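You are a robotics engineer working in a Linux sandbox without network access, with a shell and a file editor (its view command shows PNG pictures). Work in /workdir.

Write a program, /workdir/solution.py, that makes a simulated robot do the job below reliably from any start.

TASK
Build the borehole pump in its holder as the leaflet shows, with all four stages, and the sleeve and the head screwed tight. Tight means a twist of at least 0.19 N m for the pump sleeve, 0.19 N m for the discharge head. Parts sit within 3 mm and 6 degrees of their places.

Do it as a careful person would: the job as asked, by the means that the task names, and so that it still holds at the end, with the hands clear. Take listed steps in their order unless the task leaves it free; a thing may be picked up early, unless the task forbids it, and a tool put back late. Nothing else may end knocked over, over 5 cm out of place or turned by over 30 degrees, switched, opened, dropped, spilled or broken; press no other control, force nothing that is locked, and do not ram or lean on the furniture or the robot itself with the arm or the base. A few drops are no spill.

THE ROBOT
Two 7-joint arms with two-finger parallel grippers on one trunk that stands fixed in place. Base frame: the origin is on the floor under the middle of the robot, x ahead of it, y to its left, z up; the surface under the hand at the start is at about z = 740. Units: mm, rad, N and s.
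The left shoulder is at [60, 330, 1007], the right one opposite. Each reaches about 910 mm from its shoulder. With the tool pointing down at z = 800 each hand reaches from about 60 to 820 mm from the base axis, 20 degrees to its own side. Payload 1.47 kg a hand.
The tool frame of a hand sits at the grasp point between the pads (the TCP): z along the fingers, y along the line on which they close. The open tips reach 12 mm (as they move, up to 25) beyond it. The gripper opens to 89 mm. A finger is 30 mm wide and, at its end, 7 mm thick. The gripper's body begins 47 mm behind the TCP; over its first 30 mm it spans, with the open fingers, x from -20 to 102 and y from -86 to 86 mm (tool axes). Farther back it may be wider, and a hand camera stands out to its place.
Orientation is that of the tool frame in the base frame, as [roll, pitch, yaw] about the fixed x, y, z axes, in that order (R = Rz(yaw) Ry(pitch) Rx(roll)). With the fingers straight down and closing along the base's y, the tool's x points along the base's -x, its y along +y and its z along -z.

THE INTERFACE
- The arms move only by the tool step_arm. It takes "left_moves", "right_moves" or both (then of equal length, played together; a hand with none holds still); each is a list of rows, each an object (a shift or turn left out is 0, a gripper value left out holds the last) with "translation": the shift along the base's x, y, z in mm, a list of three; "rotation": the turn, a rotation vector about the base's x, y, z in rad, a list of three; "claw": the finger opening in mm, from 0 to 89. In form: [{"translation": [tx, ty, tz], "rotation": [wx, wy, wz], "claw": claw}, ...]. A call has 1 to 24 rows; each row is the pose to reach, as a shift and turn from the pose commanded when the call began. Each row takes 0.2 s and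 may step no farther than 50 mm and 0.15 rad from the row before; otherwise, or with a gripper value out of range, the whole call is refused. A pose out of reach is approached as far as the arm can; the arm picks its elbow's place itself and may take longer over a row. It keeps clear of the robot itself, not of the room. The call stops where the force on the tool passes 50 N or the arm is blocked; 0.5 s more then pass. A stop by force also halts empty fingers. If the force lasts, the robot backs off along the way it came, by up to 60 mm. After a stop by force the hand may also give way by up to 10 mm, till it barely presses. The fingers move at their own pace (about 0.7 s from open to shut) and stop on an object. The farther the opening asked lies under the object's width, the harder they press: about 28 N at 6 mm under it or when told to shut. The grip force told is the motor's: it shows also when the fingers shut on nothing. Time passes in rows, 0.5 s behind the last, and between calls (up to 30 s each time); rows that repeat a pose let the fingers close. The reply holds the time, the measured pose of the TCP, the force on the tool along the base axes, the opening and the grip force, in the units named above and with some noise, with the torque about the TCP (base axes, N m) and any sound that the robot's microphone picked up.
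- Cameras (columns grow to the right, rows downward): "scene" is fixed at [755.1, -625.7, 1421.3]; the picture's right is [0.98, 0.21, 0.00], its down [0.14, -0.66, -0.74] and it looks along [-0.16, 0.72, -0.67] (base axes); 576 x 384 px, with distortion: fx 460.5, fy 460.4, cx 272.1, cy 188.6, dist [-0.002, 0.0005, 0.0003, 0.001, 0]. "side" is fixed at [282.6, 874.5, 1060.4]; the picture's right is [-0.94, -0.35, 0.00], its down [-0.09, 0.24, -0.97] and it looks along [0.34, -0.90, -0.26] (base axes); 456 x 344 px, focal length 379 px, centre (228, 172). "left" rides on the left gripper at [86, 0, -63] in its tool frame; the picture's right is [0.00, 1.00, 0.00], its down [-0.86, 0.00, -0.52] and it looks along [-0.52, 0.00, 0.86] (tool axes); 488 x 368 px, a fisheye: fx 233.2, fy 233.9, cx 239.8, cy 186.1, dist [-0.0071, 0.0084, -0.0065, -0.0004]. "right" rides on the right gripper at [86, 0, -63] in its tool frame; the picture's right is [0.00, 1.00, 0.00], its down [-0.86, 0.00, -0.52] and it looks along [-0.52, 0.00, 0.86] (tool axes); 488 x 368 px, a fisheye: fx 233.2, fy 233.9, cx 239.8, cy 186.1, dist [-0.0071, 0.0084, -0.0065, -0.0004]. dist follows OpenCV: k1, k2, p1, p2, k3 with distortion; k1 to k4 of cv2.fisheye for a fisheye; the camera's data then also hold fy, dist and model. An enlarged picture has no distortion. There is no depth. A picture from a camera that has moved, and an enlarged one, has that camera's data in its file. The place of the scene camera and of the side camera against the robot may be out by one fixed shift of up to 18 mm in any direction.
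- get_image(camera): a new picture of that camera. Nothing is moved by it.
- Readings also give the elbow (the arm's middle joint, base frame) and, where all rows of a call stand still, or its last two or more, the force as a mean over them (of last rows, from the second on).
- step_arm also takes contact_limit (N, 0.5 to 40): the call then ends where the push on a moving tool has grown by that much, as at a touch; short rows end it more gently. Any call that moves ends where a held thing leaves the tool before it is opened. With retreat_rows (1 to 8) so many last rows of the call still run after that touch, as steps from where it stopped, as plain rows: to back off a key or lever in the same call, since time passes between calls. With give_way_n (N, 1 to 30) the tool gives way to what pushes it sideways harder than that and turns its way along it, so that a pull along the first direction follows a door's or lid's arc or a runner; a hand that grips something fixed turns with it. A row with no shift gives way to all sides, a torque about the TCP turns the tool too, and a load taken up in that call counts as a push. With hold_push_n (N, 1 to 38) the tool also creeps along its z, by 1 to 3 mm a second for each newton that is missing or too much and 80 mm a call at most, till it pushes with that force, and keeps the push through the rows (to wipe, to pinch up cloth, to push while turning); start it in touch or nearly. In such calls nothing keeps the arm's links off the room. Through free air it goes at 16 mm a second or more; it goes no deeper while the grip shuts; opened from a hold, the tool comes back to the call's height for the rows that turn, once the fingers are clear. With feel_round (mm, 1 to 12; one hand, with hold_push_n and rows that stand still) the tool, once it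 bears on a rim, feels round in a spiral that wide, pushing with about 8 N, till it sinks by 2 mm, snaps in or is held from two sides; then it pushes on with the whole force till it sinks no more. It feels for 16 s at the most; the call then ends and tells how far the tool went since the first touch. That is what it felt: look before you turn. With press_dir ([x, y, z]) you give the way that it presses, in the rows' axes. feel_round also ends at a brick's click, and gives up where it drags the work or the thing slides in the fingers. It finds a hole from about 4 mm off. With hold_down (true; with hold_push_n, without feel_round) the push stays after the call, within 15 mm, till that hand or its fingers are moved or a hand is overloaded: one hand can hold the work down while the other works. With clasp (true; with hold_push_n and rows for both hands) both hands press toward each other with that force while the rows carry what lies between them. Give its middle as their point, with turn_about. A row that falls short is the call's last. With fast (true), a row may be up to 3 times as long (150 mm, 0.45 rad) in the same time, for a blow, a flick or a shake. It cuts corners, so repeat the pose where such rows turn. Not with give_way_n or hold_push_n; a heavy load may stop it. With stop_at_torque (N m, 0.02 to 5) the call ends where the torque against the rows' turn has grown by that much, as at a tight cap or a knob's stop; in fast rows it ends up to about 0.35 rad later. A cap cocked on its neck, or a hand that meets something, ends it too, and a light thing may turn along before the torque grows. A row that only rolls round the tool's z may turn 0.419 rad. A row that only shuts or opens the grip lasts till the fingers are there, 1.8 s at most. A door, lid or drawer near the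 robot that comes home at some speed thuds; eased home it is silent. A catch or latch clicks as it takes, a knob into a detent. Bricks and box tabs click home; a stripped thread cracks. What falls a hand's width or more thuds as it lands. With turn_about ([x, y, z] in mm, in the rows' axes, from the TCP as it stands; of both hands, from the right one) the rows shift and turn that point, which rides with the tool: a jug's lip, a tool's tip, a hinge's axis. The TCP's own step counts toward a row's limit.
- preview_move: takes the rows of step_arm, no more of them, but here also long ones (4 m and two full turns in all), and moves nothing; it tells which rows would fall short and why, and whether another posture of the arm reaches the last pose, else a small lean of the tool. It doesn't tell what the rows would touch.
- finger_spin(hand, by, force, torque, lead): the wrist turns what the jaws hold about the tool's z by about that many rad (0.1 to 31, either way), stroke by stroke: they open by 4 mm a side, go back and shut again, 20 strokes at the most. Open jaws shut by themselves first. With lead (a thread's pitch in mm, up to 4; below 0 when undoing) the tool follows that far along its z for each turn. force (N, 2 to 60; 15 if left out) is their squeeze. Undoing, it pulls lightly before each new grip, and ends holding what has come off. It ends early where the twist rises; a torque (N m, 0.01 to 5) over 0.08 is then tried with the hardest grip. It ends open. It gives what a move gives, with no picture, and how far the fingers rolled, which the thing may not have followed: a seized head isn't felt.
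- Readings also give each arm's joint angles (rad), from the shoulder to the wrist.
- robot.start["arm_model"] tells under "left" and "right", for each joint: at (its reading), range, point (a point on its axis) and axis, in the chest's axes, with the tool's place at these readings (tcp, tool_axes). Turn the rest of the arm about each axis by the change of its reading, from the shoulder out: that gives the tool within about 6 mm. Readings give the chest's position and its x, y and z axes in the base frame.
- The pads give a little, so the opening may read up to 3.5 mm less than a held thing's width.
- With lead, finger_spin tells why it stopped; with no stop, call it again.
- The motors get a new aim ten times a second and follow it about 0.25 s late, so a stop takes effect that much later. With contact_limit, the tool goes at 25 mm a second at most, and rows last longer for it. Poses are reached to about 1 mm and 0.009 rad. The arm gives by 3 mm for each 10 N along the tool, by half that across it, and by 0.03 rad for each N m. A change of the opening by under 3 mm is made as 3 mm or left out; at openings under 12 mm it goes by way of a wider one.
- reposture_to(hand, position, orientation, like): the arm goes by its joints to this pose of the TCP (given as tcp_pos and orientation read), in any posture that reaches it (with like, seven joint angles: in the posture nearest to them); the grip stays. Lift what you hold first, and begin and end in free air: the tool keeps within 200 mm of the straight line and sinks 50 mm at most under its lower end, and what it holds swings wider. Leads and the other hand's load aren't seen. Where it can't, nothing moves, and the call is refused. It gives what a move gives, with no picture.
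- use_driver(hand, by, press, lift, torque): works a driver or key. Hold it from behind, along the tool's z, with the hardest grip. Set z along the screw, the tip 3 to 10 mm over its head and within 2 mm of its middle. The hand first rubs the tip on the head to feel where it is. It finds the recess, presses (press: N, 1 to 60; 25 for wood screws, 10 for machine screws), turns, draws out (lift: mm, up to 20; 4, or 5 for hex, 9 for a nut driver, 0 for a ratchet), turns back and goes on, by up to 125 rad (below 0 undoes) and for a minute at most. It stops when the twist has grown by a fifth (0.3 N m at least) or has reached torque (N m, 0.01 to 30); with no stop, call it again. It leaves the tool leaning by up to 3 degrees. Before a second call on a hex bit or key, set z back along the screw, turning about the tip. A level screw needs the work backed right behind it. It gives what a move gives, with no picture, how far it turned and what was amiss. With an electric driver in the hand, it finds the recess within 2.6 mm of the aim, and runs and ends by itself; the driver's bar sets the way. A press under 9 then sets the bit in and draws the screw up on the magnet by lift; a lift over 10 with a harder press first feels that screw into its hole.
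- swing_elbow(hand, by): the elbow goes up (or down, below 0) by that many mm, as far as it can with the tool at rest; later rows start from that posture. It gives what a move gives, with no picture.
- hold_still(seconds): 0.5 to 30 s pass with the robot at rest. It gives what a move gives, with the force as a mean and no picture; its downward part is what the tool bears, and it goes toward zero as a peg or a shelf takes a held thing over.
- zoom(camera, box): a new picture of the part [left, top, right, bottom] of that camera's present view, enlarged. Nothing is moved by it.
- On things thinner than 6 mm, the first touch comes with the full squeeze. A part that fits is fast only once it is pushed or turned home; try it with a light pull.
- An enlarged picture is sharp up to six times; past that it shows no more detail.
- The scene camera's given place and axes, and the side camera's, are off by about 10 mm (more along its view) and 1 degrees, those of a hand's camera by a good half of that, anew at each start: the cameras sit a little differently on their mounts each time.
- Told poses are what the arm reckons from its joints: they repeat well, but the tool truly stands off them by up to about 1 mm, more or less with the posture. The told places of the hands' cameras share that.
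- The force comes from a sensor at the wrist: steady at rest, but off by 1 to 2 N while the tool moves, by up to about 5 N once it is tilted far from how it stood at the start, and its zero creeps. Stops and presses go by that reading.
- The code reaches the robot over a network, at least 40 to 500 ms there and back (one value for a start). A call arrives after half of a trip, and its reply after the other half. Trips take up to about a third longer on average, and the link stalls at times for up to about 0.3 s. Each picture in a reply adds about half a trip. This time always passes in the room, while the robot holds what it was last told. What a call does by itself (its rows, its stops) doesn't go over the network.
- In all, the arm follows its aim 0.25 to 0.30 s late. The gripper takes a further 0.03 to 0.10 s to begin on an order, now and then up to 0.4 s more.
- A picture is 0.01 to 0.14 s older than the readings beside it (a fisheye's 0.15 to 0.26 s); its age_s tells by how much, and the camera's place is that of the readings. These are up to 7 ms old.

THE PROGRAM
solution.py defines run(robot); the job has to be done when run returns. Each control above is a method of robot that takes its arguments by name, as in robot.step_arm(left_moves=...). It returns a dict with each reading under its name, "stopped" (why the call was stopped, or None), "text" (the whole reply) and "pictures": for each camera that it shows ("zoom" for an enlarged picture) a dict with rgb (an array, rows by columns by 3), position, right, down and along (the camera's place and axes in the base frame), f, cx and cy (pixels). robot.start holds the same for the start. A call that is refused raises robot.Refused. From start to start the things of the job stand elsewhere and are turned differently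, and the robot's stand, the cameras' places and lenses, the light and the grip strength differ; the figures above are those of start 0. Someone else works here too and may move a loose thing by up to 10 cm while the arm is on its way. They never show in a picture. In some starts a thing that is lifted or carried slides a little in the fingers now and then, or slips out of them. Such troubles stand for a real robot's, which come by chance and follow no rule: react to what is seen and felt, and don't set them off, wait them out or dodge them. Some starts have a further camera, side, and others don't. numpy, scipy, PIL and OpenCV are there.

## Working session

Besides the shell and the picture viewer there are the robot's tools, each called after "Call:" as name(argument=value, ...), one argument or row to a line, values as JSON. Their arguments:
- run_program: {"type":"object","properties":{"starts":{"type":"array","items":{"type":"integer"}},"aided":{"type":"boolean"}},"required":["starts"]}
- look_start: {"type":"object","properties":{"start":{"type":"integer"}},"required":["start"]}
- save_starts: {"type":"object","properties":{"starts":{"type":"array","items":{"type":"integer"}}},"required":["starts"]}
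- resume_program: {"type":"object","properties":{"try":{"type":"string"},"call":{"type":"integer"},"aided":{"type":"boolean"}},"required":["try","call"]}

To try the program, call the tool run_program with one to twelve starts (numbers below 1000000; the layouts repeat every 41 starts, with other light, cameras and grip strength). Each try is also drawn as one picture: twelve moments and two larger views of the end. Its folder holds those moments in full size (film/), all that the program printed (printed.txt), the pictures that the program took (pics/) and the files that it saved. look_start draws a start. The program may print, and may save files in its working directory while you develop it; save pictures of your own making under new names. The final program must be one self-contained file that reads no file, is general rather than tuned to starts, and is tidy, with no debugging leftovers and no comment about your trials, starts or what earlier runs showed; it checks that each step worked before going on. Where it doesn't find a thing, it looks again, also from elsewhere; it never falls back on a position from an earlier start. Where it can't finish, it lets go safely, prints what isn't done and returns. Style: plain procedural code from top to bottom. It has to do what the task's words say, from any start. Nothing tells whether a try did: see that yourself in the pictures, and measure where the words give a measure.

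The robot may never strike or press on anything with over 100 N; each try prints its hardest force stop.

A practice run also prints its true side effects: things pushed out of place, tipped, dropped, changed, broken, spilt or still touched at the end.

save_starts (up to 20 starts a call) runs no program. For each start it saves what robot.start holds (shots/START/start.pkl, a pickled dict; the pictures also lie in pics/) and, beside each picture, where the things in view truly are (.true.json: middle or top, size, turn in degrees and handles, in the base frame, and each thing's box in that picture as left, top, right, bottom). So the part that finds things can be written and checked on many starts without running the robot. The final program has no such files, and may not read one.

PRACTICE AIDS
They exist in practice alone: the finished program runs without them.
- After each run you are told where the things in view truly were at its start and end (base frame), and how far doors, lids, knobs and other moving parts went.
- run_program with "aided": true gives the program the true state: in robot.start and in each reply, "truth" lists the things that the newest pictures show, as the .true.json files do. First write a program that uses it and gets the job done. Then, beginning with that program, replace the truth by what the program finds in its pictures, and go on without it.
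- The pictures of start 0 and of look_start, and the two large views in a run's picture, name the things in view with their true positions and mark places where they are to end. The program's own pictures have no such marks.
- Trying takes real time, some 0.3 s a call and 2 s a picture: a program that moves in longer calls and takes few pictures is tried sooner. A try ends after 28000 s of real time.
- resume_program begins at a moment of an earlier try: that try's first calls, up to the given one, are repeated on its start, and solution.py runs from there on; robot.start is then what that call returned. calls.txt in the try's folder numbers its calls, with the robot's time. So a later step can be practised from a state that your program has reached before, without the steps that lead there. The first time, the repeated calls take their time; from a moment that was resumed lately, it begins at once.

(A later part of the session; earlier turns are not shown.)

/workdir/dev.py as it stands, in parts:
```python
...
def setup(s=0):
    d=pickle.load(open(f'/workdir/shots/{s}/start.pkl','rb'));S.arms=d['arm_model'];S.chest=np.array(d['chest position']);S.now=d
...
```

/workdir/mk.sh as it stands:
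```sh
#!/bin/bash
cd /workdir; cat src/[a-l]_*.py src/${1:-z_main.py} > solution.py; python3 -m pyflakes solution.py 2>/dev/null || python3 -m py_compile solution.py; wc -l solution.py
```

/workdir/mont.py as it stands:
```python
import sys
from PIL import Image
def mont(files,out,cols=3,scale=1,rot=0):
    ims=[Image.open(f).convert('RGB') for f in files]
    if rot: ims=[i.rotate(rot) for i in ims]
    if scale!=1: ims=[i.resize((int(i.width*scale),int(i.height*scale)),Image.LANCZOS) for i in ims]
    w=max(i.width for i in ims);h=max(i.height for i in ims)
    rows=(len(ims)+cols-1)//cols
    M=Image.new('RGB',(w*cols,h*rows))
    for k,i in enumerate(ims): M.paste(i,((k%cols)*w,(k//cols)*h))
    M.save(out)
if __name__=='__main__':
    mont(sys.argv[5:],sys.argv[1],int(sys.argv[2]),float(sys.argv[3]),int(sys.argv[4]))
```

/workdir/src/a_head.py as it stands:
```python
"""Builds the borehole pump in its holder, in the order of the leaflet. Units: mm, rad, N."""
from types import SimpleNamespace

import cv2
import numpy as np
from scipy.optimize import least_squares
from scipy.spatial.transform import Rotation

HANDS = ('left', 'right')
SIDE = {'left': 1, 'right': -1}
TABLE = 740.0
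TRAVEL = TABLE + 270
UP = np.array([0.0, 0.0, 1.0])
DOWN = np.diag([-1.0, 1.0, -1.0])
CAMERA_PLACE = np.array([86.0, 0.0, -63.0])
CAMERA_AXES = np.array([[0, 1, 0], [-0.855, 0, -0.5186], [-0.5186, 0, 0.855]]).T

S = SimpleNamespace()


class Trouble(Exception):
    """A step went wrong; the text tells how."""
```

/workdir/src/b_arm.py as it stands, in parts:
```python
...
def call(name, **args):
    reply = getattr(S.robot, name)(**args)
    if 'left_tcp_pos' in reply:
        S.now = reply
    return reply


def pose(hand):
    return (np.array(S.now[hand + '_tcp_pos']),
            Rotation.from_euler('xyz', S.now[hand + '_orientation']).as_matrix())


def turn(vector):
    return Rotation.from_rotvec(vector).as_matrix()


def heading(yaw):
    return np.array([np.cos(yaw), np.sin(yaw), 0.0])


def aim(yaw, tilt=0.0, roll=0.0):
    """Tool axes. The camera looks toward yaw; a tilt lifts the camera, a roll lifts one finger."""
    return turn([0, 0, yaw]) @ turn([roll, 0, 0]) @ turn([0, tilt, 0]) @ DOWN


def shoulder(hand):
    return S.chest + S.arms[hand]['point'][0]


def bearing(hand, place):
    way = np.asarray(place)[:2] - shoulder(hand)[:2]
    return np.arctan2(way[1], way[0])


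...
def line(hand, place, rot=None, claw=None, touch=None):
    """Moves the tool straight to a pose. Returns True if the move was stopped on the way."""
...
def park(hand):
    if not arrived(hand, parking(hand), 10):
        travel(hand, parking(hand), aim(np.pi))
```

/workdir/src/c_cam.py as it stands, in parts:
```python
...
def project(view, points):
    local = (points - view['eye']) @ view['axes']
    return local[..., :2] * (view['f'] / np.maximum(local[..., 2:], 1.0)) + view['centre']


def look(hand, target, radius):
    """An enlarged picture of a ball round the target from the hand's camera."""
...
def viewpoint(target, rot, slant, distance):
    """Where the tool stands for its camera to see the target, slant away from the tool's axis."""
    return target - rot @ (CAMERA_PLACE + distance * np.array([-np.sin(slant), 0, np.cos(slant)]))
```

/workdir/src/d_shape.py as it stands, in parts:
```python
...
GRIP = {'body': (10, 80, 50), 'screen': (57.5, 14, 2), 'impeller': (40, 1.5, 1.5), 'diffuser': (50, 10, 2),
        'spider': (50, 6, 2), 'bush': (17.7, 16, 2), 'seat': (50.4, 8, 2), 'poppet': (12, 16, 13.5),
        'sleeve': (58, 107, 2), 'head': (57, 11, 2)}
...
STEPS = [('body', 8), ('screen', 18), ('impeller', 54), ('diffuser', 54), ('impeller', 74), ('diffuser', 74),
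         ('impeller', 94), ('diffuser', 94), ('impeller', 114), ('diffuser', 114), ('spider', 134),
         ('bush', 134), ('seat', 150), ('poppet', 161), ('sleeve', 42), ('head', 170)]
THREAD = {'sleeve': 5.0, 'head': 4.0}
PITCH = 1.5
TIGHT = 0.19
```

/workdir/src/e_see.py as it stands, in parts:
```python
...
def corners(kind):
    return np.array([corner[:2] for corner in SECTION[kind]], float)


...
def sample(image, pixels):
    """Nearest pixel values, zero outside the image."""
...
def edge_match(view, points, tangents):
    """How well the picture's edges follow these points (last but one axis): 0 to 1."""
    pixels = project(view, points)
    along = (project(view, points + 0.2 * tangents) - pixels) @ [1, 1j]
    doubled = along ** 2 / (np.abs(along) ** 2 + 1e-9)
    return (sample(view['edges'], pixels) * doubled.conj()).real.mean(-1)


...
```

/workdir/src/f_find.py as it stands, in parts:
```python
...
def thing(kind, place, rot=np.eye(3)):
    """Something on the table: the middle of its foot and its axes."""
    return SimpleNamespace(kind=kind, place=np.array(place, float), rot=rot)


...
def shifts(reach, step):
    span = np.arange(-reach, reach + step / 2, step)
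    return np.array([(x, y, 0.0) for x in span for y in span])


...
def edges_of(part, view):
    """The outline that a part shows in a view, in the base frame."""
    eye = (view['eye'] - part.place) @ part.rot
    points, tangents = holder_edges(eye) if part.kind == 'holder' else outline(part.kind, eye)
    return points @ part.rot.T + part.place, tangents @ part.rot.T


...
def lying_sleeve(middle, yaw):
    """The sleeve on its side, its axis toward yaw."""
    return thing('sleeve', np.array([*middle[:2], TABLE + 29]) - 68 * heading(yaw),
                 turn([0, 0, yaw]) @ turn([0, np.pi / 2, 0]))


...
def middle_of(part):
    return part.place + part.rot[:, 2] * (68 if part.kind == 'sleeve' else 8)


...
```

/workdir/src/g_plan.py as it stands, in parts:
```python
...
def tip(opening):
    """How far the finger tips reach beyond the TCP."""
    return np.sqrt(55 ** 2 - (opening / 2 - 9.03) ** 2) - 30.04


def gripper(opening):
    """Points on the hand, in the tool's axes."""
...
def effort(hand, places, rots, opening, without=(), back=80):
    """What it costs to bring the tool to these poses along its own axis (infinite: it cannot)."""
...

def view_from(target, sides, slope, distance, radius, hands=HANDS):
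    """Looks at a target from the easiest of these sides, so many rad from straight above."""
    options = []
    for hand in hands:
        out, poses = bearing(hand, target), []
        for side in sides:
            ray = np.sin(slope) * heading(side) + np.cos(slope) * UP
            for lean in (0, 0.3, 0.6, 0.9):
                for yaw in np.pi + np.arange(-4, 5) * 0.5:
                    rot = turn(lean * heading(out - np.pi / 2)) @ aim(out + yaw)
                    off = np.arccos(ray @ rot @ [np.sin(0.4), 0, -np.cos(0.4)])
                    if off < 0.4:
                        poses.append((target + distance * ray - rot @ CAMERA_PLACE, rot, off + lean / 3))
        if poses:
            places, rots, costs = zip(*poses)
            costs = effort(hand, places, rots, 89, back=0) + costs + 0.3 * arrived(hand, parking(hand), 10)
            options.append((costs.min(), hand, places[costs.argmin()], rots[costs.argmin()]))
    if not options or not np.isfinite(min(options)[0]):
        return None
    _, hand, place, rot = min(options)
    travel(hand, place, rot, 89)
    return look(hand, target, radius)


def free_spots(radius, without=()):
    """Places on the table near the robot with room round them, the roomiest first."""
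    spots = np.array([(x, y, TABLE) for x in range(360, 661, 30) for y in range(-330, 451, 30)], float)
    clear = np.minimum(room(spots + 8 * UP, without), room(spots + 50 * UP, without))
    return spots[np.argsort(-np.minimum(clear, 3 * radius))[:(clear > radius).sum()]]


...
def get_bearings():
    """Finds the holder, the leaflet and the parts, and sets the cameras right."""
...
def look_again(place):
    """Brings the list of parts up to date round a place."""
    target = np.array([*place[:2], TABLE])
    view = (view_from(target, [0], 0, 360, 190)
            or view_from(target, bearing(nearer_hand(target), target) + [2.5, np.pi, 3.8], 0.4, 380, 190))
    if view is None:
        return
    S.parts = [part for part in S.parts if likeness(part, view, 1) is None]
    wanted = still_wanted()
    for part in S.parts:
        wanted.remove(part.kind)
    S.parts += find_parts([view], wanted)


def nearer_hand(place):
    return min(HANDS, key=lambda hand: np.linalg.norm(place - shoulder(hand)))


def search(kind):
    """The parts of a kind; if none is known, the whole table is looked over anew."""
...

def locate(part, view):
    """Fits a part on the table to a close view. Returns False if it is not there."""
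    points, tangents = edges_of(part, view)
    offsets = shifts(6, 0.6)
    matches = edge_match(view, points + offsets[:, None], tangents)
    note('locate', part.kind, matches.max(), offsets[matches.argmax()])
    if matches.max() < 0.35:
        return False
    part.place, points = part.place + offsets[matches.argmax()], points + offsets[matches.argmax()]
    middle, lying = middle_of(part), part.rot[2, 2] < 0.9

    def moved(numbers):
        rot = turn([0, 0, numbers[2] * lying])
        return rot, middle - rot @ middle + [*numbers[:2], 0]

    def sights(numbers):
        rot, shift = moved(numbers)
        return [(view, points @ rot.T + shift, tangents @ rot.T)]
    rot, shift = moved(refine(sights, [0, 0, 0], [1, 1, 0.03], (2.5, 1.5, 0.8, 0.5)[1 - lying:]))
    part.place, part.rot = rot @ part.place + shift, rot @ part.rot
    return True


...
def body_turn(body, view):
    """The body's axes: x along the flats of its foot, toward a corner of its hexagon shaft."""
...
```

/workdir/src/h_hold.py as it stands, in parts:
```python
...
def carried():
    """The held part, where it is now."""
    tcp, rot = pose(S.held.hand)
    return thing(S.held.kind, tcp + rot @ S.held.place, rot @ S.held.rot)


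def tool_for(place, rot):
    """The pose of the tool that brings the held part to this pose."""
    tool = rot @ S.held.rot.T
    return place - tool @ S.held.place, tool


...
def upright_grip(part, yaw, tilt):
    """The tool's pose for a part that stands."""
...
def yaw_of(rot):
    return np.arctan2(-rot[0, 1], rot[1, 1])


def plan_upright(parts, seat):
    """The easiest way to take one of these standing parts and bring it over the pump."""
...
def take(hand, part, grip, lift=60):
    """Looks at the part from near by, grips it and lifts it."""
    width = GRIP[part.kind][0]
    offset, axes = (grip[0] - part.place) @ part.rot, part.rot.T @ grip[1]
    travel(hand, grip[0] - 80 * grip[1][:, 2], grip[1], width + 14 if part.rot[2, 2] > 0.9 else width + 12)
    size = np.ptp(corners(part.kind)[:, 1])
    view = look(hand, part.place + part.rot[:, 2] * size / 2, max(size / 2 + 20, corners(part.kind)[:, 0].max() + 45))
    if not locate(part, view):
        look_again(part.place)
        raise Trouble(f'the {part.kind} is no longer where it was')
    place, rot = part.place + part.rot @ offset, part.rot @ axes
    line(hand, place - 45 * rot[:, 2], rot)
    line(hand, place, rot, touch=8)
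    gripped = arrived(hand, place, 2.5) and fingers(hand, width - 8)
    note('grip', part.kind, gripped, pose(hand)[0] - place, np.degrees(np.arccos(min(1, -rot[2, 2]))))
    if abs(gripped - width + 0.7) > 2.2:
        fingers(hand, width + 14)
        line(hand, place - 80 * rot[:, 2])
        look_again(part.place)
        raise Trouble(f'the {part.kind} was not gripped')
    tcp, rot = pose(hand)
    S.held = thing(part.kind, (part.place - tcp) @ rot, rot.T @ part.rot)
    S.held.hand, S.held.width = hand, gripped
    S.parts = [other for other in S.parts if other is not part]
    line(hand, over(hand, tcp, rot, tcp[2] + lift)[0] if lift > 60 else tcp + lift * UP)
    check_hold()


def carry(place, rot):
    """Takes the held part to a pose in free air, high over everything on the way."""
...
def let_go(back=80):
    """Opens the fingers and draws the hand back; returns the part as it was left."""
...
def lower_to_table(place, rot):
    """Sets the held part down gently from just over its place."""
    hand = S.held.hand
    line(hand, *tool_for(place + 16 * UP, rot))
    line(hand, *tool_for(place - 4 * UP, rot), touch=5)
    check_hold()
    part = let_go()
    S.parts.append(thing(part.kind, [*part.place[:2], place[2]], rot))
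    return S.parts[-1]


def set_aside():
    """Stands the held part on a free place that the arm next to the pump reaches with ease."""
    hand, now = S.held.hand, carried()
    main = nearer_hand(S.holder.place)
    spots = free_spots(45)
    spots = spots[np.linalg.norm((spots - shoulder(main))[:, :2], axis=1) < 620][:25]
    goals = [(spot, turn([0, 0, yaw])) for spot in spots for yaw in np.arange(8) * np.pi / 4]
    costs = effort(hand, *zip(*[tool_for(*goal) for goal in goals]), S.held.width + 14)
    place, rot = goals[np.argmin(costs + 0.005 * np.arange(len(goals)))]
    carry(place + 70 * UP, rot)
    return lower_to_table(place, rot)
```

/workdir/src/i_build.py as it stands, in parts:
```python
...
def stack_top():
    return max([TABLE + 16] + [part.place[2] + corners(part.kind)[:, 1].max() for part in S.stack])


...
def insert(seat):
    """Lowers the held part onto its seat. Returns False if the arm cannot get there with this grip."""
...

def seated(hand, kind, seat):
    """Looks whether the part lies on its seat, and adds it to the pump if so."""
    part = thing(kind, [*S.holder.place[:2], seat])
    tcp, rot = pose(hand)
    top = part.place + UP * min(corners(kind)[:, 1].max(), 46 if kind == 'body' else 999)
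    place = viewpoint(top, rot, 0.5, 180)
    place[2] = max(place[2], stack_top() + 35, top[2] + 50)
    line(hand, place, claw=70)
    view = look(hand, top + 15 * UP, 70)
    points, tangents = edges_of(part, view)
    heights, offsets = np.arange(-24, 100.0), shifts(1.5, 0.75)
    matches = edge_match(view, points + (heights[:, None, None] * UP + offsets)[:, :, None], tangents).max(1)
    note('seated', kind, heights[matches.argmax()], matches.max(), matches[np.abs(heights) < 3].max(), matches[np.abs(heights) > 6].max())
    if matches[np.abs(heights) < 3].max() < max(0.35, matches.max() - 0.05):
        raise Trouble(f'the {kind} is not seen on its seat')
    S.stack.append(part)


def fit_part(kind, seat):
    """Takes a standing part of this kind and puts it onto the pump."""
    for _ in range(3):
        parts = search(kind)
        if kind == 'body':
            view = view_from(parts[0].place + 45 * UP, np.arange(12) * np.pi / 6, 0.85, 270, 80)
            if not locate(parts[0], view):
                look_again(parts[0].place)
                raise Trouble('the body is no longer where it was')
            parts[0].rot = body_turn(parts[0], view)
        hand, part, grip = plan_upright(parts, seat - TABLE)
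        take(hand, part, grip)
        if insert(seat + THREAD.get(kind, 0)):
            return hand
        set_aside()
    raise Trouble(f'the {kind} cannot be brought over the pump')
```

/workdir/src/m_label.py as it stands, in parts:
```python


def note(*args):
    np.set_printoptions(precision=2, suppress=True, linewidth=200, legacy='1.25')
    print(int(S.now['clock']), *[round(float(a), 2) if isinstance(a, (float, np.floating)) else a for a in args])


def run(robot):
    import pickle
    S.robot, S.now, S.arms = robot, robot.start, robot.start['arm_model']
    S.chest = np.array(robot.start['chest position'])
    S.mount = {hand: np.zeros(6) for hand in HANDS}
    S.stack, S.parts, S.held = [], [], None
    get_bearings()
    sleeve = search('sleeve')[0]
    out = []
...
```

```bash
cd /workdir && rm src/m_label.py && python3 - <<'E'
s=open('src/g_plan.py').read()
s=s.replace("offsets = shifts(6, 0.6)","offsets = shifts(9, 0.6)")
s=s.replace("""def view_from(target, sides, slope, distance, radius, hands=HANDS):
    \"\"\"Looks at a target from the easiest of these sides, so many rad from straight above.\"\"\"
    options = []
    for hand in hands:
        out, poses = bearing(hand, target), []
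        for side in sides:
            ray = np.sin(slope) * heading(side) + np.cos(slope) * UP
""","""def view_from(target, sides, slopes, distance, radius):
    \"\"\"Looks at a target from the easiest of these sides; a slope is the angle from straight above.\"\"\"
    options = []
    for hand, slope in product(HANDS, slopes):
        out, poses = bearing(hand, target), []
        for side in sides:
            ray = np.sin(slope) * heading(side) + np.cos(slope) * UP
""")
s=s.replace("""            options.append((costs.min(), hand, places[costs.argmin()], rots[costs.argmin()]))
    if not options or not np.isfinite(min(options)[0]):
        return None
    _, hand, place, rot = min(options)
""","""            options.append((costs.min() + 4 * abs(slope - slopes[0]), hand, places[costs.argmin()], rots[costs.argmin()]))
    cost, hand, place, rot = min(options, key=lambda option: option[0], default=[np.inf] * 4)
    if not np.isfinite(cost):
        return None
""")
s=s.replace("""    view = (view_from(target, [0], 0, 360, 190)
            or view_from(target, bearing(nearer_hand(target), target) + [2.5, np.pi, 3.8], 0.4, 380, 190))
""","""    view = view_from(target, bearing(nearer_hand(target), target) + [2.5, np.pi, 3.8], (0, 0.25, 0.5), 370, 190)
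""")
open('src/g_plan.py','w').write(s)
s=open('src/a_head.py').read()
s=s.replace("from types import","from itertools import product\nfrom types import")
open('src/a_head.py','w').write(s)
s=open('src/i_build.py').read()
s=s.replace("np.arange(12) * np.pi / 6, 0.85, 270, 80)","np.arange(12) * np.pi / 6, [0.85], 270, 80)")
open('src/i_build.py','w').write(s)
E
cat > src/j_sleeve.py <<'E'


# ---------------------------------------------------------------- standing the sleeve up

def axis_yaw(part):
    return np.arctan2(part.rot[1, 2], part.rot[0, 2])


def label_end(sleeve, view):
    """Above 0 if the label is seen near the sleeve's top, below 0 if near its foot, else 0."""
    eye = (view['eye'] - sleeve.place) @ sleeve.rot
    angles = np.arctan2(eye[1], eye[0]) + np.linspace(-1.15, 1.15, 24)
    skin = np.array([[29 * heading(angle) + z * UP for z in range(12, 125, 2)] for angle in angles])
    level = np.log(sample(view['rgb'], project(view, sleeve.place + skin @ sleeve.rot.T)).mean(2) + 20)
    printed = np.abs(np.diff(level, axis=1)) > 0.15
    surplus = printed[:, -24:].mean() - printed[:, :24].mean()
    note('label', surplus)
    return surplus * (abs(surplus) > 0.025)


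def read_arrow(sleeve):
    """Turns the lying sleeve's axes the way of its arrow. Returns False if the label is not seen."""
    for side in (1, -1):
        sides = axis_yaw(sleeve) + side * np.pi / 2 + np.array([-0.4, 0, 0.4])
        view = view_from(middle_of(sleeve), sides, (0.9, 0.7, 0.5), 280, 90)
        if view is None:
            continue
        confirm(sleeve, view)
        end = label_end(sleeve, view)
        if end:
            turned = lying_sleeve(middle_of(sleeve), axis_yaw(sleeve) + np.pi * (end < 0))
            sleeve.place, sleeve.rot = turned.place, turned.rot
            return True
    return False


def lying_grips(sleeve, along, yaws, tilts):
    """Poses of the tool for the lying sleeve, so far from its foot, and how awkward each is."""
    grips = []
    for yaw, tilt, roll in product(yaws, tilts, (0, 0.2, -0.2, 0.4, -0.4, 0.6, -0.6)):
        rot = aim(axis_yaw(sleeve) + yaw, tilt, roll)
        place = sleeve.place + along * sleeve.rot[:, 2] - tip(58) * rot[:, 2]
        depth = min(14, ((place + gripper(70) @ rot.T)[:, 2].min() - TABLE - 2) / -rot[2, 2])
        if depth > 3:
            grips.append((place + depth * rot[:, 2], rot, 1.5 * abs(roll) + abs(tilt - tilts[0]) + (14 - depth) / 8))
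    return grips


def easiest_grip(sleeve, grips):
    """The cost, the hand and the pose of the easiest of these grips."""
    places, rots, costs = zip(*grips)
    costs = np.array([effort(hand, places, rots, 70, [sleeve]) + costs for hand in HANDS])
    hand, best = np.unravel_index(costs.argmin(), costs.shape)
    return costs.min(), HANDS[hand], (places[best], rots[best])


def raising_grip(sleeve):
    """A slanting grip near the top, from which a quarter turn stands the sleeve up."""
    return easiest_grip(sleeve, lying_grips(sleeve, 90, [0], (0.78, 0.55, 1.0)))


def lay_nearer(sleeve, arrow_known):
    """Lays the sleeve where it is easy to see from both sides and to stand up."""
    cost, hand, grip = easiest_grip(sleeve, lying_grips(sleeve, 68, [0, np.pi], (0, 0.3, -0.3, 0.55, 0.8)))
    note('relay', cost, hand)
    if not np.isfinite(cost):
        raise Trouble('there is no way to grip the sleeve')
    take(hand, sleeve, grip)
    goals, costs = [], []
    for spot in free_spots(80)[::2]:
        for yaw in bearing(hand, spot) + np.array([1.57, -1.57, 2.3, -2.3, 3.14])[:5 if arrow_known else 2]:
            goals.append(lying_sleeve(spot, yaw))
            goals[-1].rot = turn([0, 0, yaw - axis_yaw(carried())]) @ carried().rot
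            costs.append(abs(np.linalg.norm((spot - shoulder(hand))[:2]) - 540) / 100 + len(goals) / 500)
    costs = costs + effort(hand, *zip(*[tool_for(goal.place, goal.rot) for goal in goals]), 70)
    goal = goals[costs.argmin()]
    carry(goal.place + 60 * UP, goal.rot)
    lower_to_table(goal.place, goal.rot)


def stand_sleeve():
    """Stands the sleeve on the table with its arrow up."""
    for _ in range(4):
        sleeve = search('sleeve')[0]
        if sleeve.rot[2, 2] > 0.9:
            return
        known = read_arrow(sleeve)
        cost, hand, grip = raising_grip(sleeve)
        note('raise', known, cost, hand)
        if known and cost < 2.5:
            take(hand, sleeve, grip, lift=130)
            set_aside()
        else:
            lay_nearer(sleeve, known)
    raise Trouble('the sleeve cannot be stood up')
E
python3 - <<'E'
s=open('/workdir/src/g_plan.py').read()
s=s.replace('''def locate(part, view):
    """Fits a part on the table to a close view. Returns False if it is not there."""''','''def confirm(part, view):
    """Fits a part on the table to a close view; if it is not there, looks round for it."""''')
s=s.replace("""    if matches.max() < 0.35:
        return False
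""","""    if matches.max() < 0.35:
        look_again(part.place)
        raise Trouble(f'the {part.kind} is no longer where it was')
""")
s=s.replace("""    part.place, part.rot = rot @ part.place + shift, rot @ part.rot
    return True
""","""    part.place, part.rot = rot @ part.place + shift, rot @ part.rot
""")
open('/workdir/src/g_plan.py','w').write(s)
s=open('/workdir/src/h_hold.py').read()
s=s.replace("""    if not locate(part, view):
        look_again(part.place)
        raise Trouble(f'the {part.kind} is no longer where it was')
""","""    confirm(part, view)
""")
s=s.replace("""    line(hand, *tool_for(place + 16 * UP, rot))
    line(hand, *tool_for(place - 4 * UP, rot), touch=5)
""","""    line(hand, *tool_for(place + 22 * UP, rot))
    line(hand, *tool_for(place - 6 * UP, rot), touch=5)
""")
s=s.replace("hand, now = S.held.hand, carried()\n    main =","hand = S.held.hand\n    main =")
open('/workdir/src/h_hold.py','w').write(s)

s=open('/workdir/src/i_build.py').read()
a=s.index('def seated(')
s=s[:a]+'''def check_seat(hand, kind, seat):
    """Looks whether the part lies on its seat."""
    part = thing(kind, [*S.holder.place[:2], seat])
    tcp, rot = pose(hand)
    top = part.place + UP * min(corners(kind)[:, 1].max(), 46 if kind == 'body' else 999)
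    place = viewpoint(top, rot, 0.5, 180)
    place[2] = max(place[2], stack_top() + 35, top[2] + 50)
    line(hand, place, claw=70)
    view = look(hand, top + 15 * UP, 70)
    points, tangents = edges_of(part, view)
    heights, offsets = np.arange(-3, 100.0), shifts(2.25, 0.75)
    matches = edge_match(view, points + (heights[:, None, None] * UP + offsets)[:, :, None], tangents).max(1)
    note('seated', kind, heights[matches.argmax()], matches.max(), matches[np.abs(heights) < 3].max(), matches[np.abs(heights) > 8].max())
    if matches[heights <= 3].max() < max(0.3, matches.max() - 0.1):
        raise Trouble(f'the {kind} is not seen on its seat')


def screw_tight(hand, kind, seat):
    """Screws down the part that the open fingers stand round, with the tool upright."""
    width, height, _ = GRIP[kind]
    place = np.append(S.axis, seat + THREAD[kind] + height - tip(width))
    line(hand, place, aim(yaw_of(pose(hand)[1])))
    turned = 0
    for _ in range(4):
        reply = call('finger_spin', hand=hand, by=14, force=20, torque=2 * TIGHT, lead=PITCH)
        turned += reply['fingers rolled']
        note('spin', kind, reply['fingers rolled'], reply['stopped'], pose(hand)[0] - place, reply['text'].splitlines()[-4:])
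        if reply['stopped']:
            break
    if 'rose to the torque' not in str(reply['stopped']):
        raise Trouble(f'the {kind} does not come tight')


def fit_part(kind, seat):
    """Takes a part of this kind and puts it onto the pump."""
    for _ in range(3):
        if kind == 'sleeve':
            stand_sleeve()
        parts = search(kind)
        if kind == 'body':
            view = view_from(parts[0].place + 45 * UP, np.arange(12) * np.pi / 6, [0.85], 270, 80)
            confirm(parts[0], view)
            parts[0].rot = body_turn(parts[0], view)
        hand, part, grip = plan_upright(parts, seat - TABLE)
        take(hand, part, grip)
        if insert(seat + THREAD.get(kind, 0)):
            break
        set_aside()
    else:
        raise Trouble(f'the {kind} cannot be brought over the pump')
    S.axis = carried().place[:2]
    let_go(0 if kind in THREAD else 60)
    if kind in THREAD:
        screw_tight(hand, kind, seat)
        line(hand, pose(hand)[0] + 45 * UP)
    check_seat(hand, kind, seat)
    S.stack.append(thing(kind, [*S.holder.place[:2], seat]))
'''
open('/workdir/src/i_build.py','w').write(s)
E
cat > src/z_main.py <<'E'


def note(*args):
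    np.set_printoptions(precision=2, suppress=True, linewidth=200, legacy='1.25')
    with open('notes.txt', 'a') as f:
        print(int(S.now['clock']), *[round(float(a), 2) if isinstance(a, (float, np.floating)) else a for a in args], file=f)


def run(robot):
    S.robot, S.now, S.arms = robot, robot.start, robot.start['arm_model']
    S.chest = np.array(robot.start['chest position'])
    S.mount = {hand: np.zeros(6) for hand in HANDS}
    S.stack, S.parts, S.held = [], [], None
    get_bearings()
    note([(p.kind, round(p.score, 2)) for p in S.parts])
    for kind, seat in STEPS:
        for attempt in range(3):
            try:
                fit_part(kind, TABLE + seat)
                break
            except Trouble as trouble:
                note('TROUBLE', trouble)
                print(int(S.now['clock']), trouble)
                if S.held or 'seat' in str(trouble):
                    return
        else:
            return
    for hand in HANDS:
        park(hand)
    print('done')
E
./mk.sh
```

```text
1208 solution.py
```

Call:
run_program(
  starts=[50,51,82,95],
)

```text
start 50: the program ran to its end; ended at 644 s after 349 calls; force stops 0; side effects: bh sleeve is still touched; picture: runs/030_start50/film.png
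truly, at the start (base frame, mm): inlet body middle [668.0, 186.0, 813.0], turned 99.0 degrees; inlet screen middle [540.0, 311.0, 752.0], turned -167.0 degrees; stage impeller middle [464.0, 408.0, 749.0], turned -35.0 degrees; stage diffuser middle [400.0, -67.0, 750.0], turned -147.0 degrees; stage impeller middle [521.0, 221.0, 749.0], turned -174.0 degrees; stage diffuser middle [384.0, 46.0, 750.0], turned 86.0 degrees; stage impeller middle [472.0, 150.0, 749.0], turned 78.0 degrees; stage diffuser middle [627.0, -108.0, 750.0], turned -150.0 degrees; stage impeller middle [299.0, 247.0, 749.0], turned -37.0 degrees; stage diffuser middle [784.0, -168.0, 750.0], turned -130.0 degrees; bearing spider middle [603.0, 418.0, 748.0], turned 31.0 degrees; flanged shaft bush middle [683.0, 391.0, 752.0], turned -175.0 degrees; valve seat middle [354.0, -176.0, 749.0], turned 60.0 degrees; valve poppet middle [614.0, -264.0, 754.0], turned 15.0 degrees; pump sleeve middle [813.0, -35.0, 769.0], turned -97.0 degrees; discharge head middle [598.0, -16.0, 762.0], turned -44.0 degrees
truly, at the end (base frame, mm): inlet body middle [571.0, 80.0, 821.0], turned 90.0 degrees; inlet screen middle [571.0, 80.0, 770.0], turned -90.0 degrees; stage impeller middle [570.0, 80.0, 863.0], turned -150.0 degrees; stage diffuser middle [570.0, 80.0, 824.0], turned -30.0 degrees; stage impeller middle [571.0, 80.0, 803.0], turned -90.0 degrees; stage diffuser middle [570.0, 79.0, 844.0], turned -169.0 degrees; stage impeller middle [570.0, 79.0, 823.0], turned 29.0 degrees; stage diffuser middle [571.0, 79.0, 804.0], turned -26.0 degrees; stage impeller middle [570.0, 80.0, 843.0], turned 30.0 degrees; stage diffuser middle [570.0, 81.0, 864.0], turned -55.0 degrees; bearing spider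 middle [571.0, 80.0, 882.0], turned 90.0 degrees; flanged shaft bush middle [571.0, 80.0, 886.0], turned -111.0 degrees; valve seat middle [572.0, 79.0, 899.0], turned -179.0 degrees; valve poppet middle [572.0, 80.0, 915.0], turned 152.0 degrees; pump sleeve middle [508.0, 115.0, 1007.0], turned -30.0 degrees; discharge head middle [598.0, -16.0, 762.0], turned -44.0 degrees
643 the sleeve sits askew in the fingers

start 51: the program ran to its end; ended at 604 s after 365 calls; force stops 0; side effects: bh sleeve is still touched; picture: runs/030_start51/film.png
truly, at the start (base frame, mm): inlet body middle [690.0, -84.0, 813.0], turned -26.0 degrees; inlet screen middle [423.0, 318.0, 752.0], turned -78.0 degrees; stage impeller middle [664.0, 51.0, 749.0], turned 10.0 degrees; stage diffuser middle [397.0, 72.0, 750.0], turned 82.0 degrees; stage impeller middle [609.0, 275.0, 749.0], turned -127.0 degrees; stage diffuser middle [537.0, -214.0, 750.0], turned -131.0 degrees; stage impeller middle [553.0, 127.0, 749.0], turned -168.0 degrees; stage diffuser middle [652.0, -297.0, 750.0], turned 101.0 degrees; stage impeller middle [681.0, 426.0, 749.0], turned 143.0 degrees; stage diffuser middle [807.0, -134.0, 750.0], turned -136.0 degrees; bearing spider middle [521.0, 267.0, 748.0], turned 163.0 degrees; flanged shaft bush middle [374.0, 200.0, 752.0], turned -20.0 degrees; valve seat middle [386.0, -115.0, 749.0], turned -74.0 degrees; valve poppet middle [611.0, -129.0, 754.0], turned 167.0 degrees; pump sleeve middle [453.0, -400.0, 769.0], turned -136.0 degrees; discharge head middle [777.0, -298.0, 762.0], turned -154.0 degrees
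truly, at the end (base frame, mm): inlet body middle [570.0, 30.0, 821.0], turned 90.0 degrees; inlet screen middle [570.0, 30.0, 770.0], turned 159.0 degrees; stage impeller middle [570.0, 30.0, 843.0], turned -30.0 degrees; stage diffuser middle [571.0, 30.0, 824.0], turned -174.0 degrees; stage impeller middle [570.0, 30.0, 823.0], turned -30.0 degrees; stage diffuser middle [570.0, 30.0, 844.0], turned -30.0 degrees; stage impeller middle [570.0, 30.0, 863.0], turned 152.0 degrees; stage diffuser middle [572.0, 30.0, 804.0], turned -139.0 degrees; stage impeller middle [571.0, 30.0, 803.0], turned -150.0 degrees; stage diffuser middle [571.0, 30.0, 864.0], turned -172.0 degrees; bearing spider middle [570.0, 30.0, 882.0], turned -122.0 degrees; flanged shaft bush middle [571.0, 30.0, 886.0], turned 53.0 degrees; valve seat middle [572.0, 30.0, 899.0], turned 43.0 degrees; valve poppet middle [572.0, 29.0, 915.0], turned -110.0 degrees; pump sleeve middle [508.0, 65.0, 1007.0], turned -30.0 degrees; discharge head middle [777.0, -298.0, 762.0], turned -154.0 degrees
509 the poppet was not gripped
603 the sleeve sits askew in the fingers

start 82: the program ran to its end; ended at 608 s after 371 calls; force stops 0; side effects: bh sleeve is still touched; picture: runs/030_start82/film.png
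truly, at the start (base frame, mm): inlet body middle [701.0, 270.0, 813.0], turned 64.0 degrees; inlet screen middle [574.0, -56.0, 752.0], turned 141.0 degrees; stage impeller middle [376.0, 201.0, 749.0], turned 68.0 degrees; stage diffuser middle [437.0, -4.0, 750.0], turned 56.0 degrees; stage impeller middle [456.0, 169.0, 749.0], turned 44.0 degrees; stage diffuser middle [564.0, -151.0, 750.0], turned 159.0 degrees; stage impeller middle [542.0, 386.0, 749.0], turned -54.0 degrees; stage diffuser middle [438.0, -147.0, 750.0], turned -41.0 degrees; stage impeller middle [680.0, 414.0, 749.0], turned -106.0 degrees; stage diffuser middle [708.0, 6.0, 750.0], turned -106.0 degrees; bearing spider middle [547.0, 211.0, 748.0], turned 155.0 degrees; flanged shaft bush middle [645.0, -38.0, 752.0], turned -169.0 degrees; valve seat middle [686.0, -134.0, 749.0], turned 7.0 degrees; valve poppet middle [470.0, -245.0, 754.0], turned 154.0 degrees; pump sleeve middle [871.0, -116.0, 769.0], turned 19.0 degrees; discharge head middle [588.0, -287.0, 762.0], turned -83.0 degrees
truly, at the end (base frame, mm): inlet body middle [570.0, 80.0, 821.0], turned 90.0 degrees; inlet screen middle [570.0, 80.0, 770.0], turned -112.0 degrees; stage impeller middle [570.0, 80.0, 863.0], turned 150.0 degrees; stage diffuser middle [569.0, 81.0, 804.0], turned 152.0 degrees; stage impeller middle [570.0, 80.0, 823.0], turned 145.0 degrees; stage diffuser middle [570.0, 80.0, 824.0], turned -100.0 degrees; stage impeller middle [570.0, 80.0, 843.0], turned 30.0 degrees; stage diffuser middle [569.0, 80.0, 844.0], turned 78.0 degrees; stage impeller middle [570.0, 81.0, 803.0], turned -30.0 degrees; stage diffuser middle [570.0, 80.0, 864.0], turned -46.0 degrees; bearing spider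 middle [569.0, 81.0, 882.0], turned -133.0 degrees; flanged shaft bush middle [570.0, 81.0, 886.0], turned -57.0 degrees; valve seat middle [570.0, 81.0, 899.0], turned 126.0 degrees; valve poppet middle [570.0, 82.0, 915.0], turned -68.0 degrees; pump sleeve middle [507.0, 115.0, 1007.0], turned -42.0 degrees; discharge head middle [588.0, -287.0, 762.0], turned -83.0 degrees
248 the diffuser was not gripped
607 the sleeve sits askew in the fingers

start 95: the program ran to its end; ended at 535 s after 307 calls; force stops 0; side effects: none; picture: runs/030_start95/film.png
truly, at the start (base frame, mm): inlet body middle [463.0, 131.0, 813.0], turned -80.0 degrees; inlet screen middle [371.0, 22.0, 752.0], turned 35.0 degrees; stage impeller middle [707.0, 360.0, 749.0], turned -110.0 degrees; stage diffuser middle [644.0, -137.0, 750.0], turned -10.0 degrees; stage impeller middle [597.0, 398.0, 749.0], turned -18.0 degrees; stage diffuser middle [786.0, -309.0, 750.0], turned 113.0 degrees; stage impeller middle [629.0, 83.0, 749.0], turned -30.0 degrees; stage diffuser middle [561.0, -244.0, 750.0], turned -115.0 degrees; stage impeller middle [666.0, 240.0, 749.0], turned 166.0 degrees; stage diffuser middle [506.0, -398.0, 750.0], turned -47.0 degrees; bearing spider middle [328.0, 170.0, 748.0], turned -108.0 degrees; flanged shaft bush middle [648.0, -75.0, 752.0], turned 15.0 degrees; valve seat middle [350.0, -310.0, 749.0], turned -162.0 degrees; valve poppet middle [503.0, -76.0, 754.0], turned 99.0 degrees; pump sleeve middle [439.0, -127.0, 769.0], turned -52.0 degrees; discharge head middle [734.0, -180.0, 762.0], turned 30.0 degrees
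truly, at the end (base frame, mm): inlet body middle [570.0, -20.0, 821.0], turned -90.0 degrees; inlet screen middle [571.0, -20.0, 770.0], turned 136.0 degrees; stage impeller middle [571.0, -20.0, 823.0], turned -90.0 degrees; stage diffuser middle [571.0, -21.0, 804.0], turned 101.0 degrees; stage impeller middle [570.0, -20.0, 843.0], turned 30.0 degrees; stage diffuser middle [571.0, -20.0, 864.0], turned -156.0 degrees; stage impeller middle [571.0, -21.0, 803.0], turned 30.0 degrees; stage diffuser middle [570.0, -21.0, 824.0], turned 3.0 degrees; stage impeller middle [570.0, -20.0, 863.0], turned -83.0 degrees; stage diffuser middle [570.0, -20.0, 844.0], turned 90.0 degrees; bearing spider middle [570.0, -20.0, 882.0], turned -47.0 degrees; flanged shaft bush middle [571.0, -20.0, 886.0], turned 55.0 degrees; valve seat middle [572.0, -20.0, 899.0], turned -133.0 degrees; valve poppet middle [503.0, -76.0, 754.0], turned 99.0 degrees; pump sleeve middle [439.0, -127.0, 769.0], turned -52.0 degrees; discharge head middle [734.0, -180.0, 762.0], turned 30.0 degrees
163 the impeller was not gripped
534 there is no way to grip the poppet
534 there is no way to grip the poppet
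534 there is no way to grip the poppet
```

```bash
cd /workdir; for s in 50 51 82; do echo == $s; tail -14 runs/030_start$s/notes.txt | cut -c1-170; done; grep -h -B2 "not gripped" runs/030*/notes.txt; python3 mont.py tmp/a.png 3 1 0 $(for s in 50 51 82; do ls runs/030_start$s/pics/*zoom.png | tail -2; done | (sed -n '1p;3p;5p;2p;4p;6p'))
```

```text
== 50
567 lower poppet False 1.0 [-0.42 -0.17  1.  ] [0.1, 0.0, -0.3]
571 seated poppet -3.0 0.88 0.81 0.3
580 locate sleeve 0.67 [0.6 1.2 0. ]
580 label 0.0
592 locate sleeve 0.8 [ 1.2 -0.   0. ]
592 label -0.09
592 raise True 0.23 right
599 locate sleeve 0.42 [-1.8 -0.6  0. ]
606 grip sleeve 58.0 [0.32 0.2  0.06] 31.51
621 plan (0.0, 'left')
631 locate sleeve 0.68 [ 0.6 -0.6  0. ]
637 grip sleeve 58.0 [ 0.29 -0.22  0.39] 0.0
643 held sleeve [-0.38 -0.64  0.01  0.  ] [-1.6  -0.64 -2.18  0.01] [0.21 0.21]
643 TROUBLE the sleeve sits askew in the fingers
== 51
534 lower poppet False 0.5 [ 0.1 -0.   0.5] [-0.5, 0.5, -0.1]
538 seated poppet -1.0 0.9 0.9 0.29
543 locate sleeve 0.57 [-2.4  1.2  0. ]
543 label 0.02
553 locate sleeve 0.52 [-2.4 -4.8  0. ]
553 label -0.1
553 raise True 0.33 left
564 locate sleeve 0.43 [-0.6 -0.   0. ]
570 grip sleeve 58.0 [ 0.29 -0.7   0.36] 31.51
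585 plan (0.0, 'left')
591 locate sleeve 0.7 [-0.6 -0.   0. ]
596 grip sleeve 58.0 [0.03 0.06 0.69] 0.0
603 held sleeve [-0.16  0.35  0.    0.  ] [ 0.6   0.37 -2.05 -0.  ] [0.22 0.22]
603 TROUBLE the sleeve sits askew in the fingers
== 82
521 raise False inf left
521 relay 2.47 right
527 locate sleeve 0.51 [-3.  -3.6  0. ]
532 grip sleeve 56.8 [0.41 0.26 0.66] 34.38
557 locate sleeve 0.64 [-4.8 -2.4  0. ]
557 label 0.06
557 raise True 0.7 right
567 locate sleeve 0.41 [ 3.  -4.2  0. ]
572 grip sleeve 56.8 [-0.67  0.05  0.88] 44.69
586 plan (0.0, 'left')
595 locate sleeve 0.67 [-0.6  0.6  0. ]
601 grip sleeve 56.8 [ 0.25 -0.33  0.79] 0.0
607 held sleeve [0.18 0.22 0.   0.  ] [ 0.26  0.23 -1.59  0.  ] [0.23 0.23]
607 TROUBLE the sleeve sits askew in the fingers
495 locate poppet 0.9 [-0.6 -1.2  0. ]
500 grip poppet 3.1 [-0.31 -0.28 -0.28] 0.0
509 TROUBLE the poppet was not gripped
--
233 locate diffuser 0.75 [1.8 0.6 0. ]
238 grip diffuser 42.0 [ 0.31  0.01 -0.19] 0.0
248 TROUBLE the diffuser was not gripped
--
147 locate impeller 0.78 [-1.2  1.2  0. ]
153 grip impeller 32.4 [ 0.03 -0.56  0.35] 0.0
163 TROUBLE the impeller was not gripped
```

View /workdir/tmp/a.png

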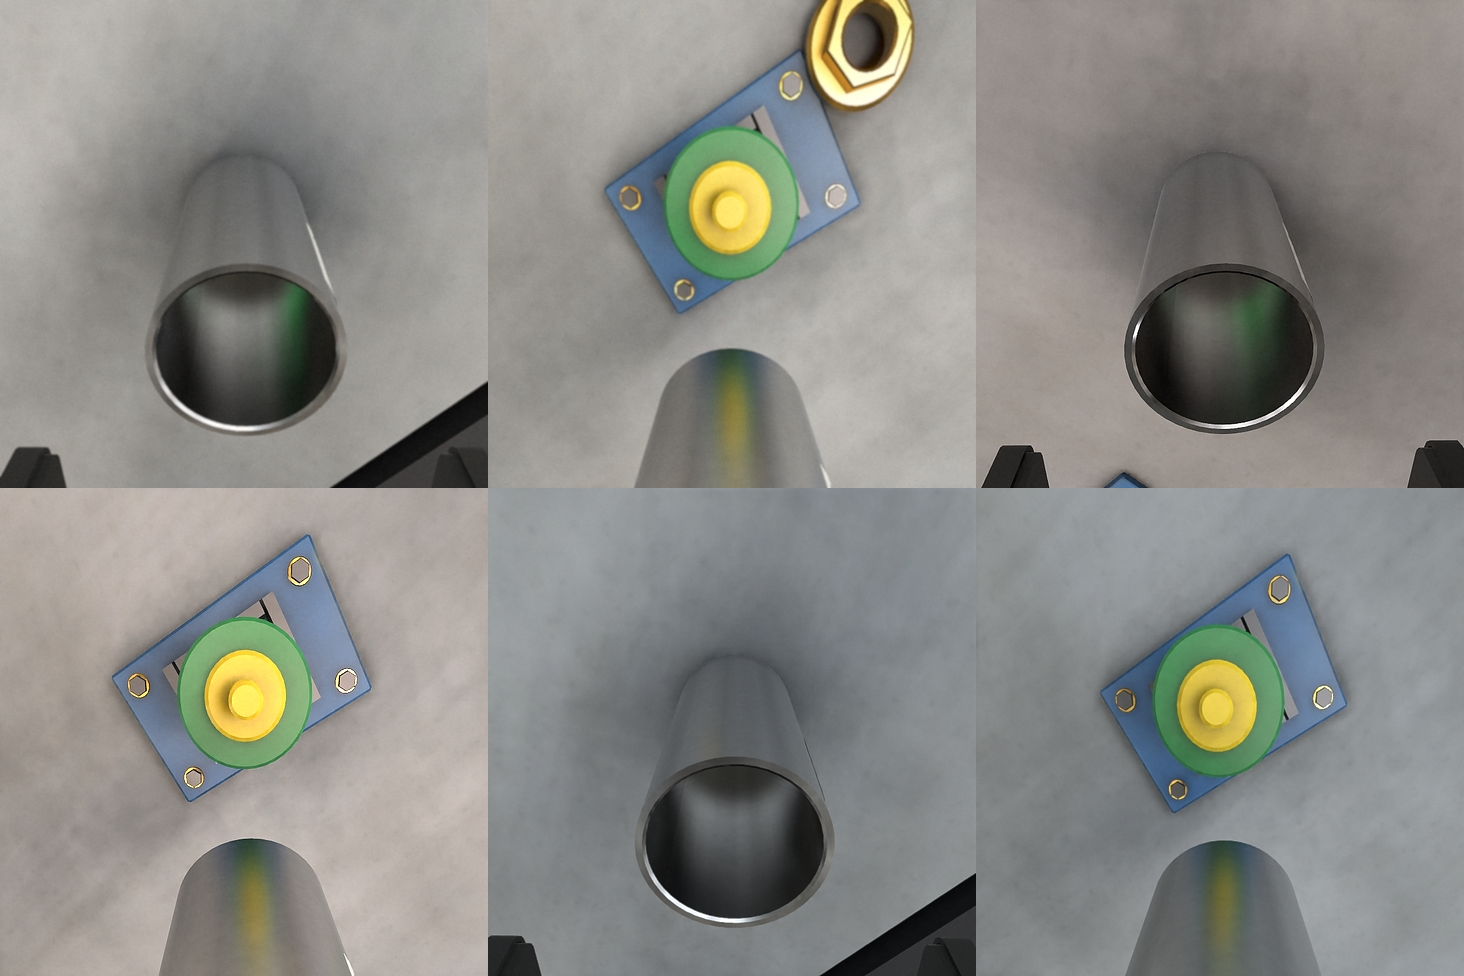

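```bash
cd /workdir && head -3 runs/030_start95/notes.txt; tail -8 runs/030_start95/notes.txt; python3 - <<'E'
from dev import *
setup()
S.holder=thing('holder',[570,-20,740]);S.leaflet=thing('leaflet',[830,300,740])
S.stack=[thing(k,[570,-20,740+z]) for k,z in STEPS[:13]]
pop=thing('poppet',[503,-76,740])
S.parts=[pop,lying_sleeve([439,-127],np.radians(-52)),thing('head',[734,-180,740])]
def note(*a):print(*a)
import dev;dev.note=note
for tilt in (0,0.26,-0.26):
  yaws=np.arange(0,6.28,np.pi/12);poses=[upright_grip(pop,y,tilt) for y in yaws]
  print(effort('right',*zip(*poses),26,[pop]))
print(plan_upright([pop],161))
E
```

```text
40 mount right [-6.13  0.99  0.08  0.15  0.93  0.36] [568.98 -20.47 740.  ] [0.92 0.78 0.83 0.94 0.97]
61 mount left [-3.25  2.8  -7.48 -0.61  1.49  0.07] [570.12 -19.89 740.  ] [0.96 0.86 0.89 0.87 0.99]
61 [('impeller', 0.93), ('impeller', 0.92), ('impeller', 0.91), ('poppet', 0.9), ('impeller', 0.88), ('seat', 0.87), ('diffuser', 0.82), ('screen', 0.81), ('diffuser', 0.81), ('diffuser', 0.81), ('diffuser', 0.79), ('head', 0.79), ('spider', 0.78), ('body', 0.72), ('bush', 0.9), ('sleeve', 0.69)]
519 grip seat 49.6 [ 0.7   0.22 -0.23] 0.0
526 held seat [ 0.85 -1.58  0.01  0.  ] [ 2.49 -1.42 -1.62  0.01] [0.91 0.89]
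526 axis bush [ 2.93 -0.06] 0.94
530 lower seat False 0.99 [0.37 0.36 0.99] [-0.5, 0.3, 0.2]
534 seated seat -1.0 0.85 0.85 0.25
534 TROUBLE there is no way to grip the poppet
534 TROUBLE there is no way to grip the poppet
534 TROUBLE there is no way to grip the poppet
[2.06  inf  inf  inf 3.9  3.55  inf 3.65 2.99 2.99 2.99  inf 1.24  inf  inf  inf  inf 2.99  inf 3.62 2.99 3.03 3.29  inf]
[ inf  inf  inf  inf  inf  inf  inf  inf 1.88 1.61 1.11 1.07 1.13  inf  inf  inf  inf 2.59 3.55  inf  inf  inf 4.35  inf]
[1.56 2.4   inf 3.18 2.66 2.68 3.55  inf  inf  inf 3.78  inf  inf  inf  inf  inf  inf  inf  inf  inf 1.72 1.61 1.11 1.17]
plan (np.float64(1.2429040983734008), 'left')
('left', namespace(kind='poppet', place=array([503., -76., 740.]), rot=array([[1., 0., 0.],
       [0., 1., 0.],
       [0., 0., 1.]])), (array([503.  , -76.  , 780.88]), array([[ 1., -0.,  0.],
       [-0., -1.,  0.],
       [ 0.,  0., -1.]])))
```

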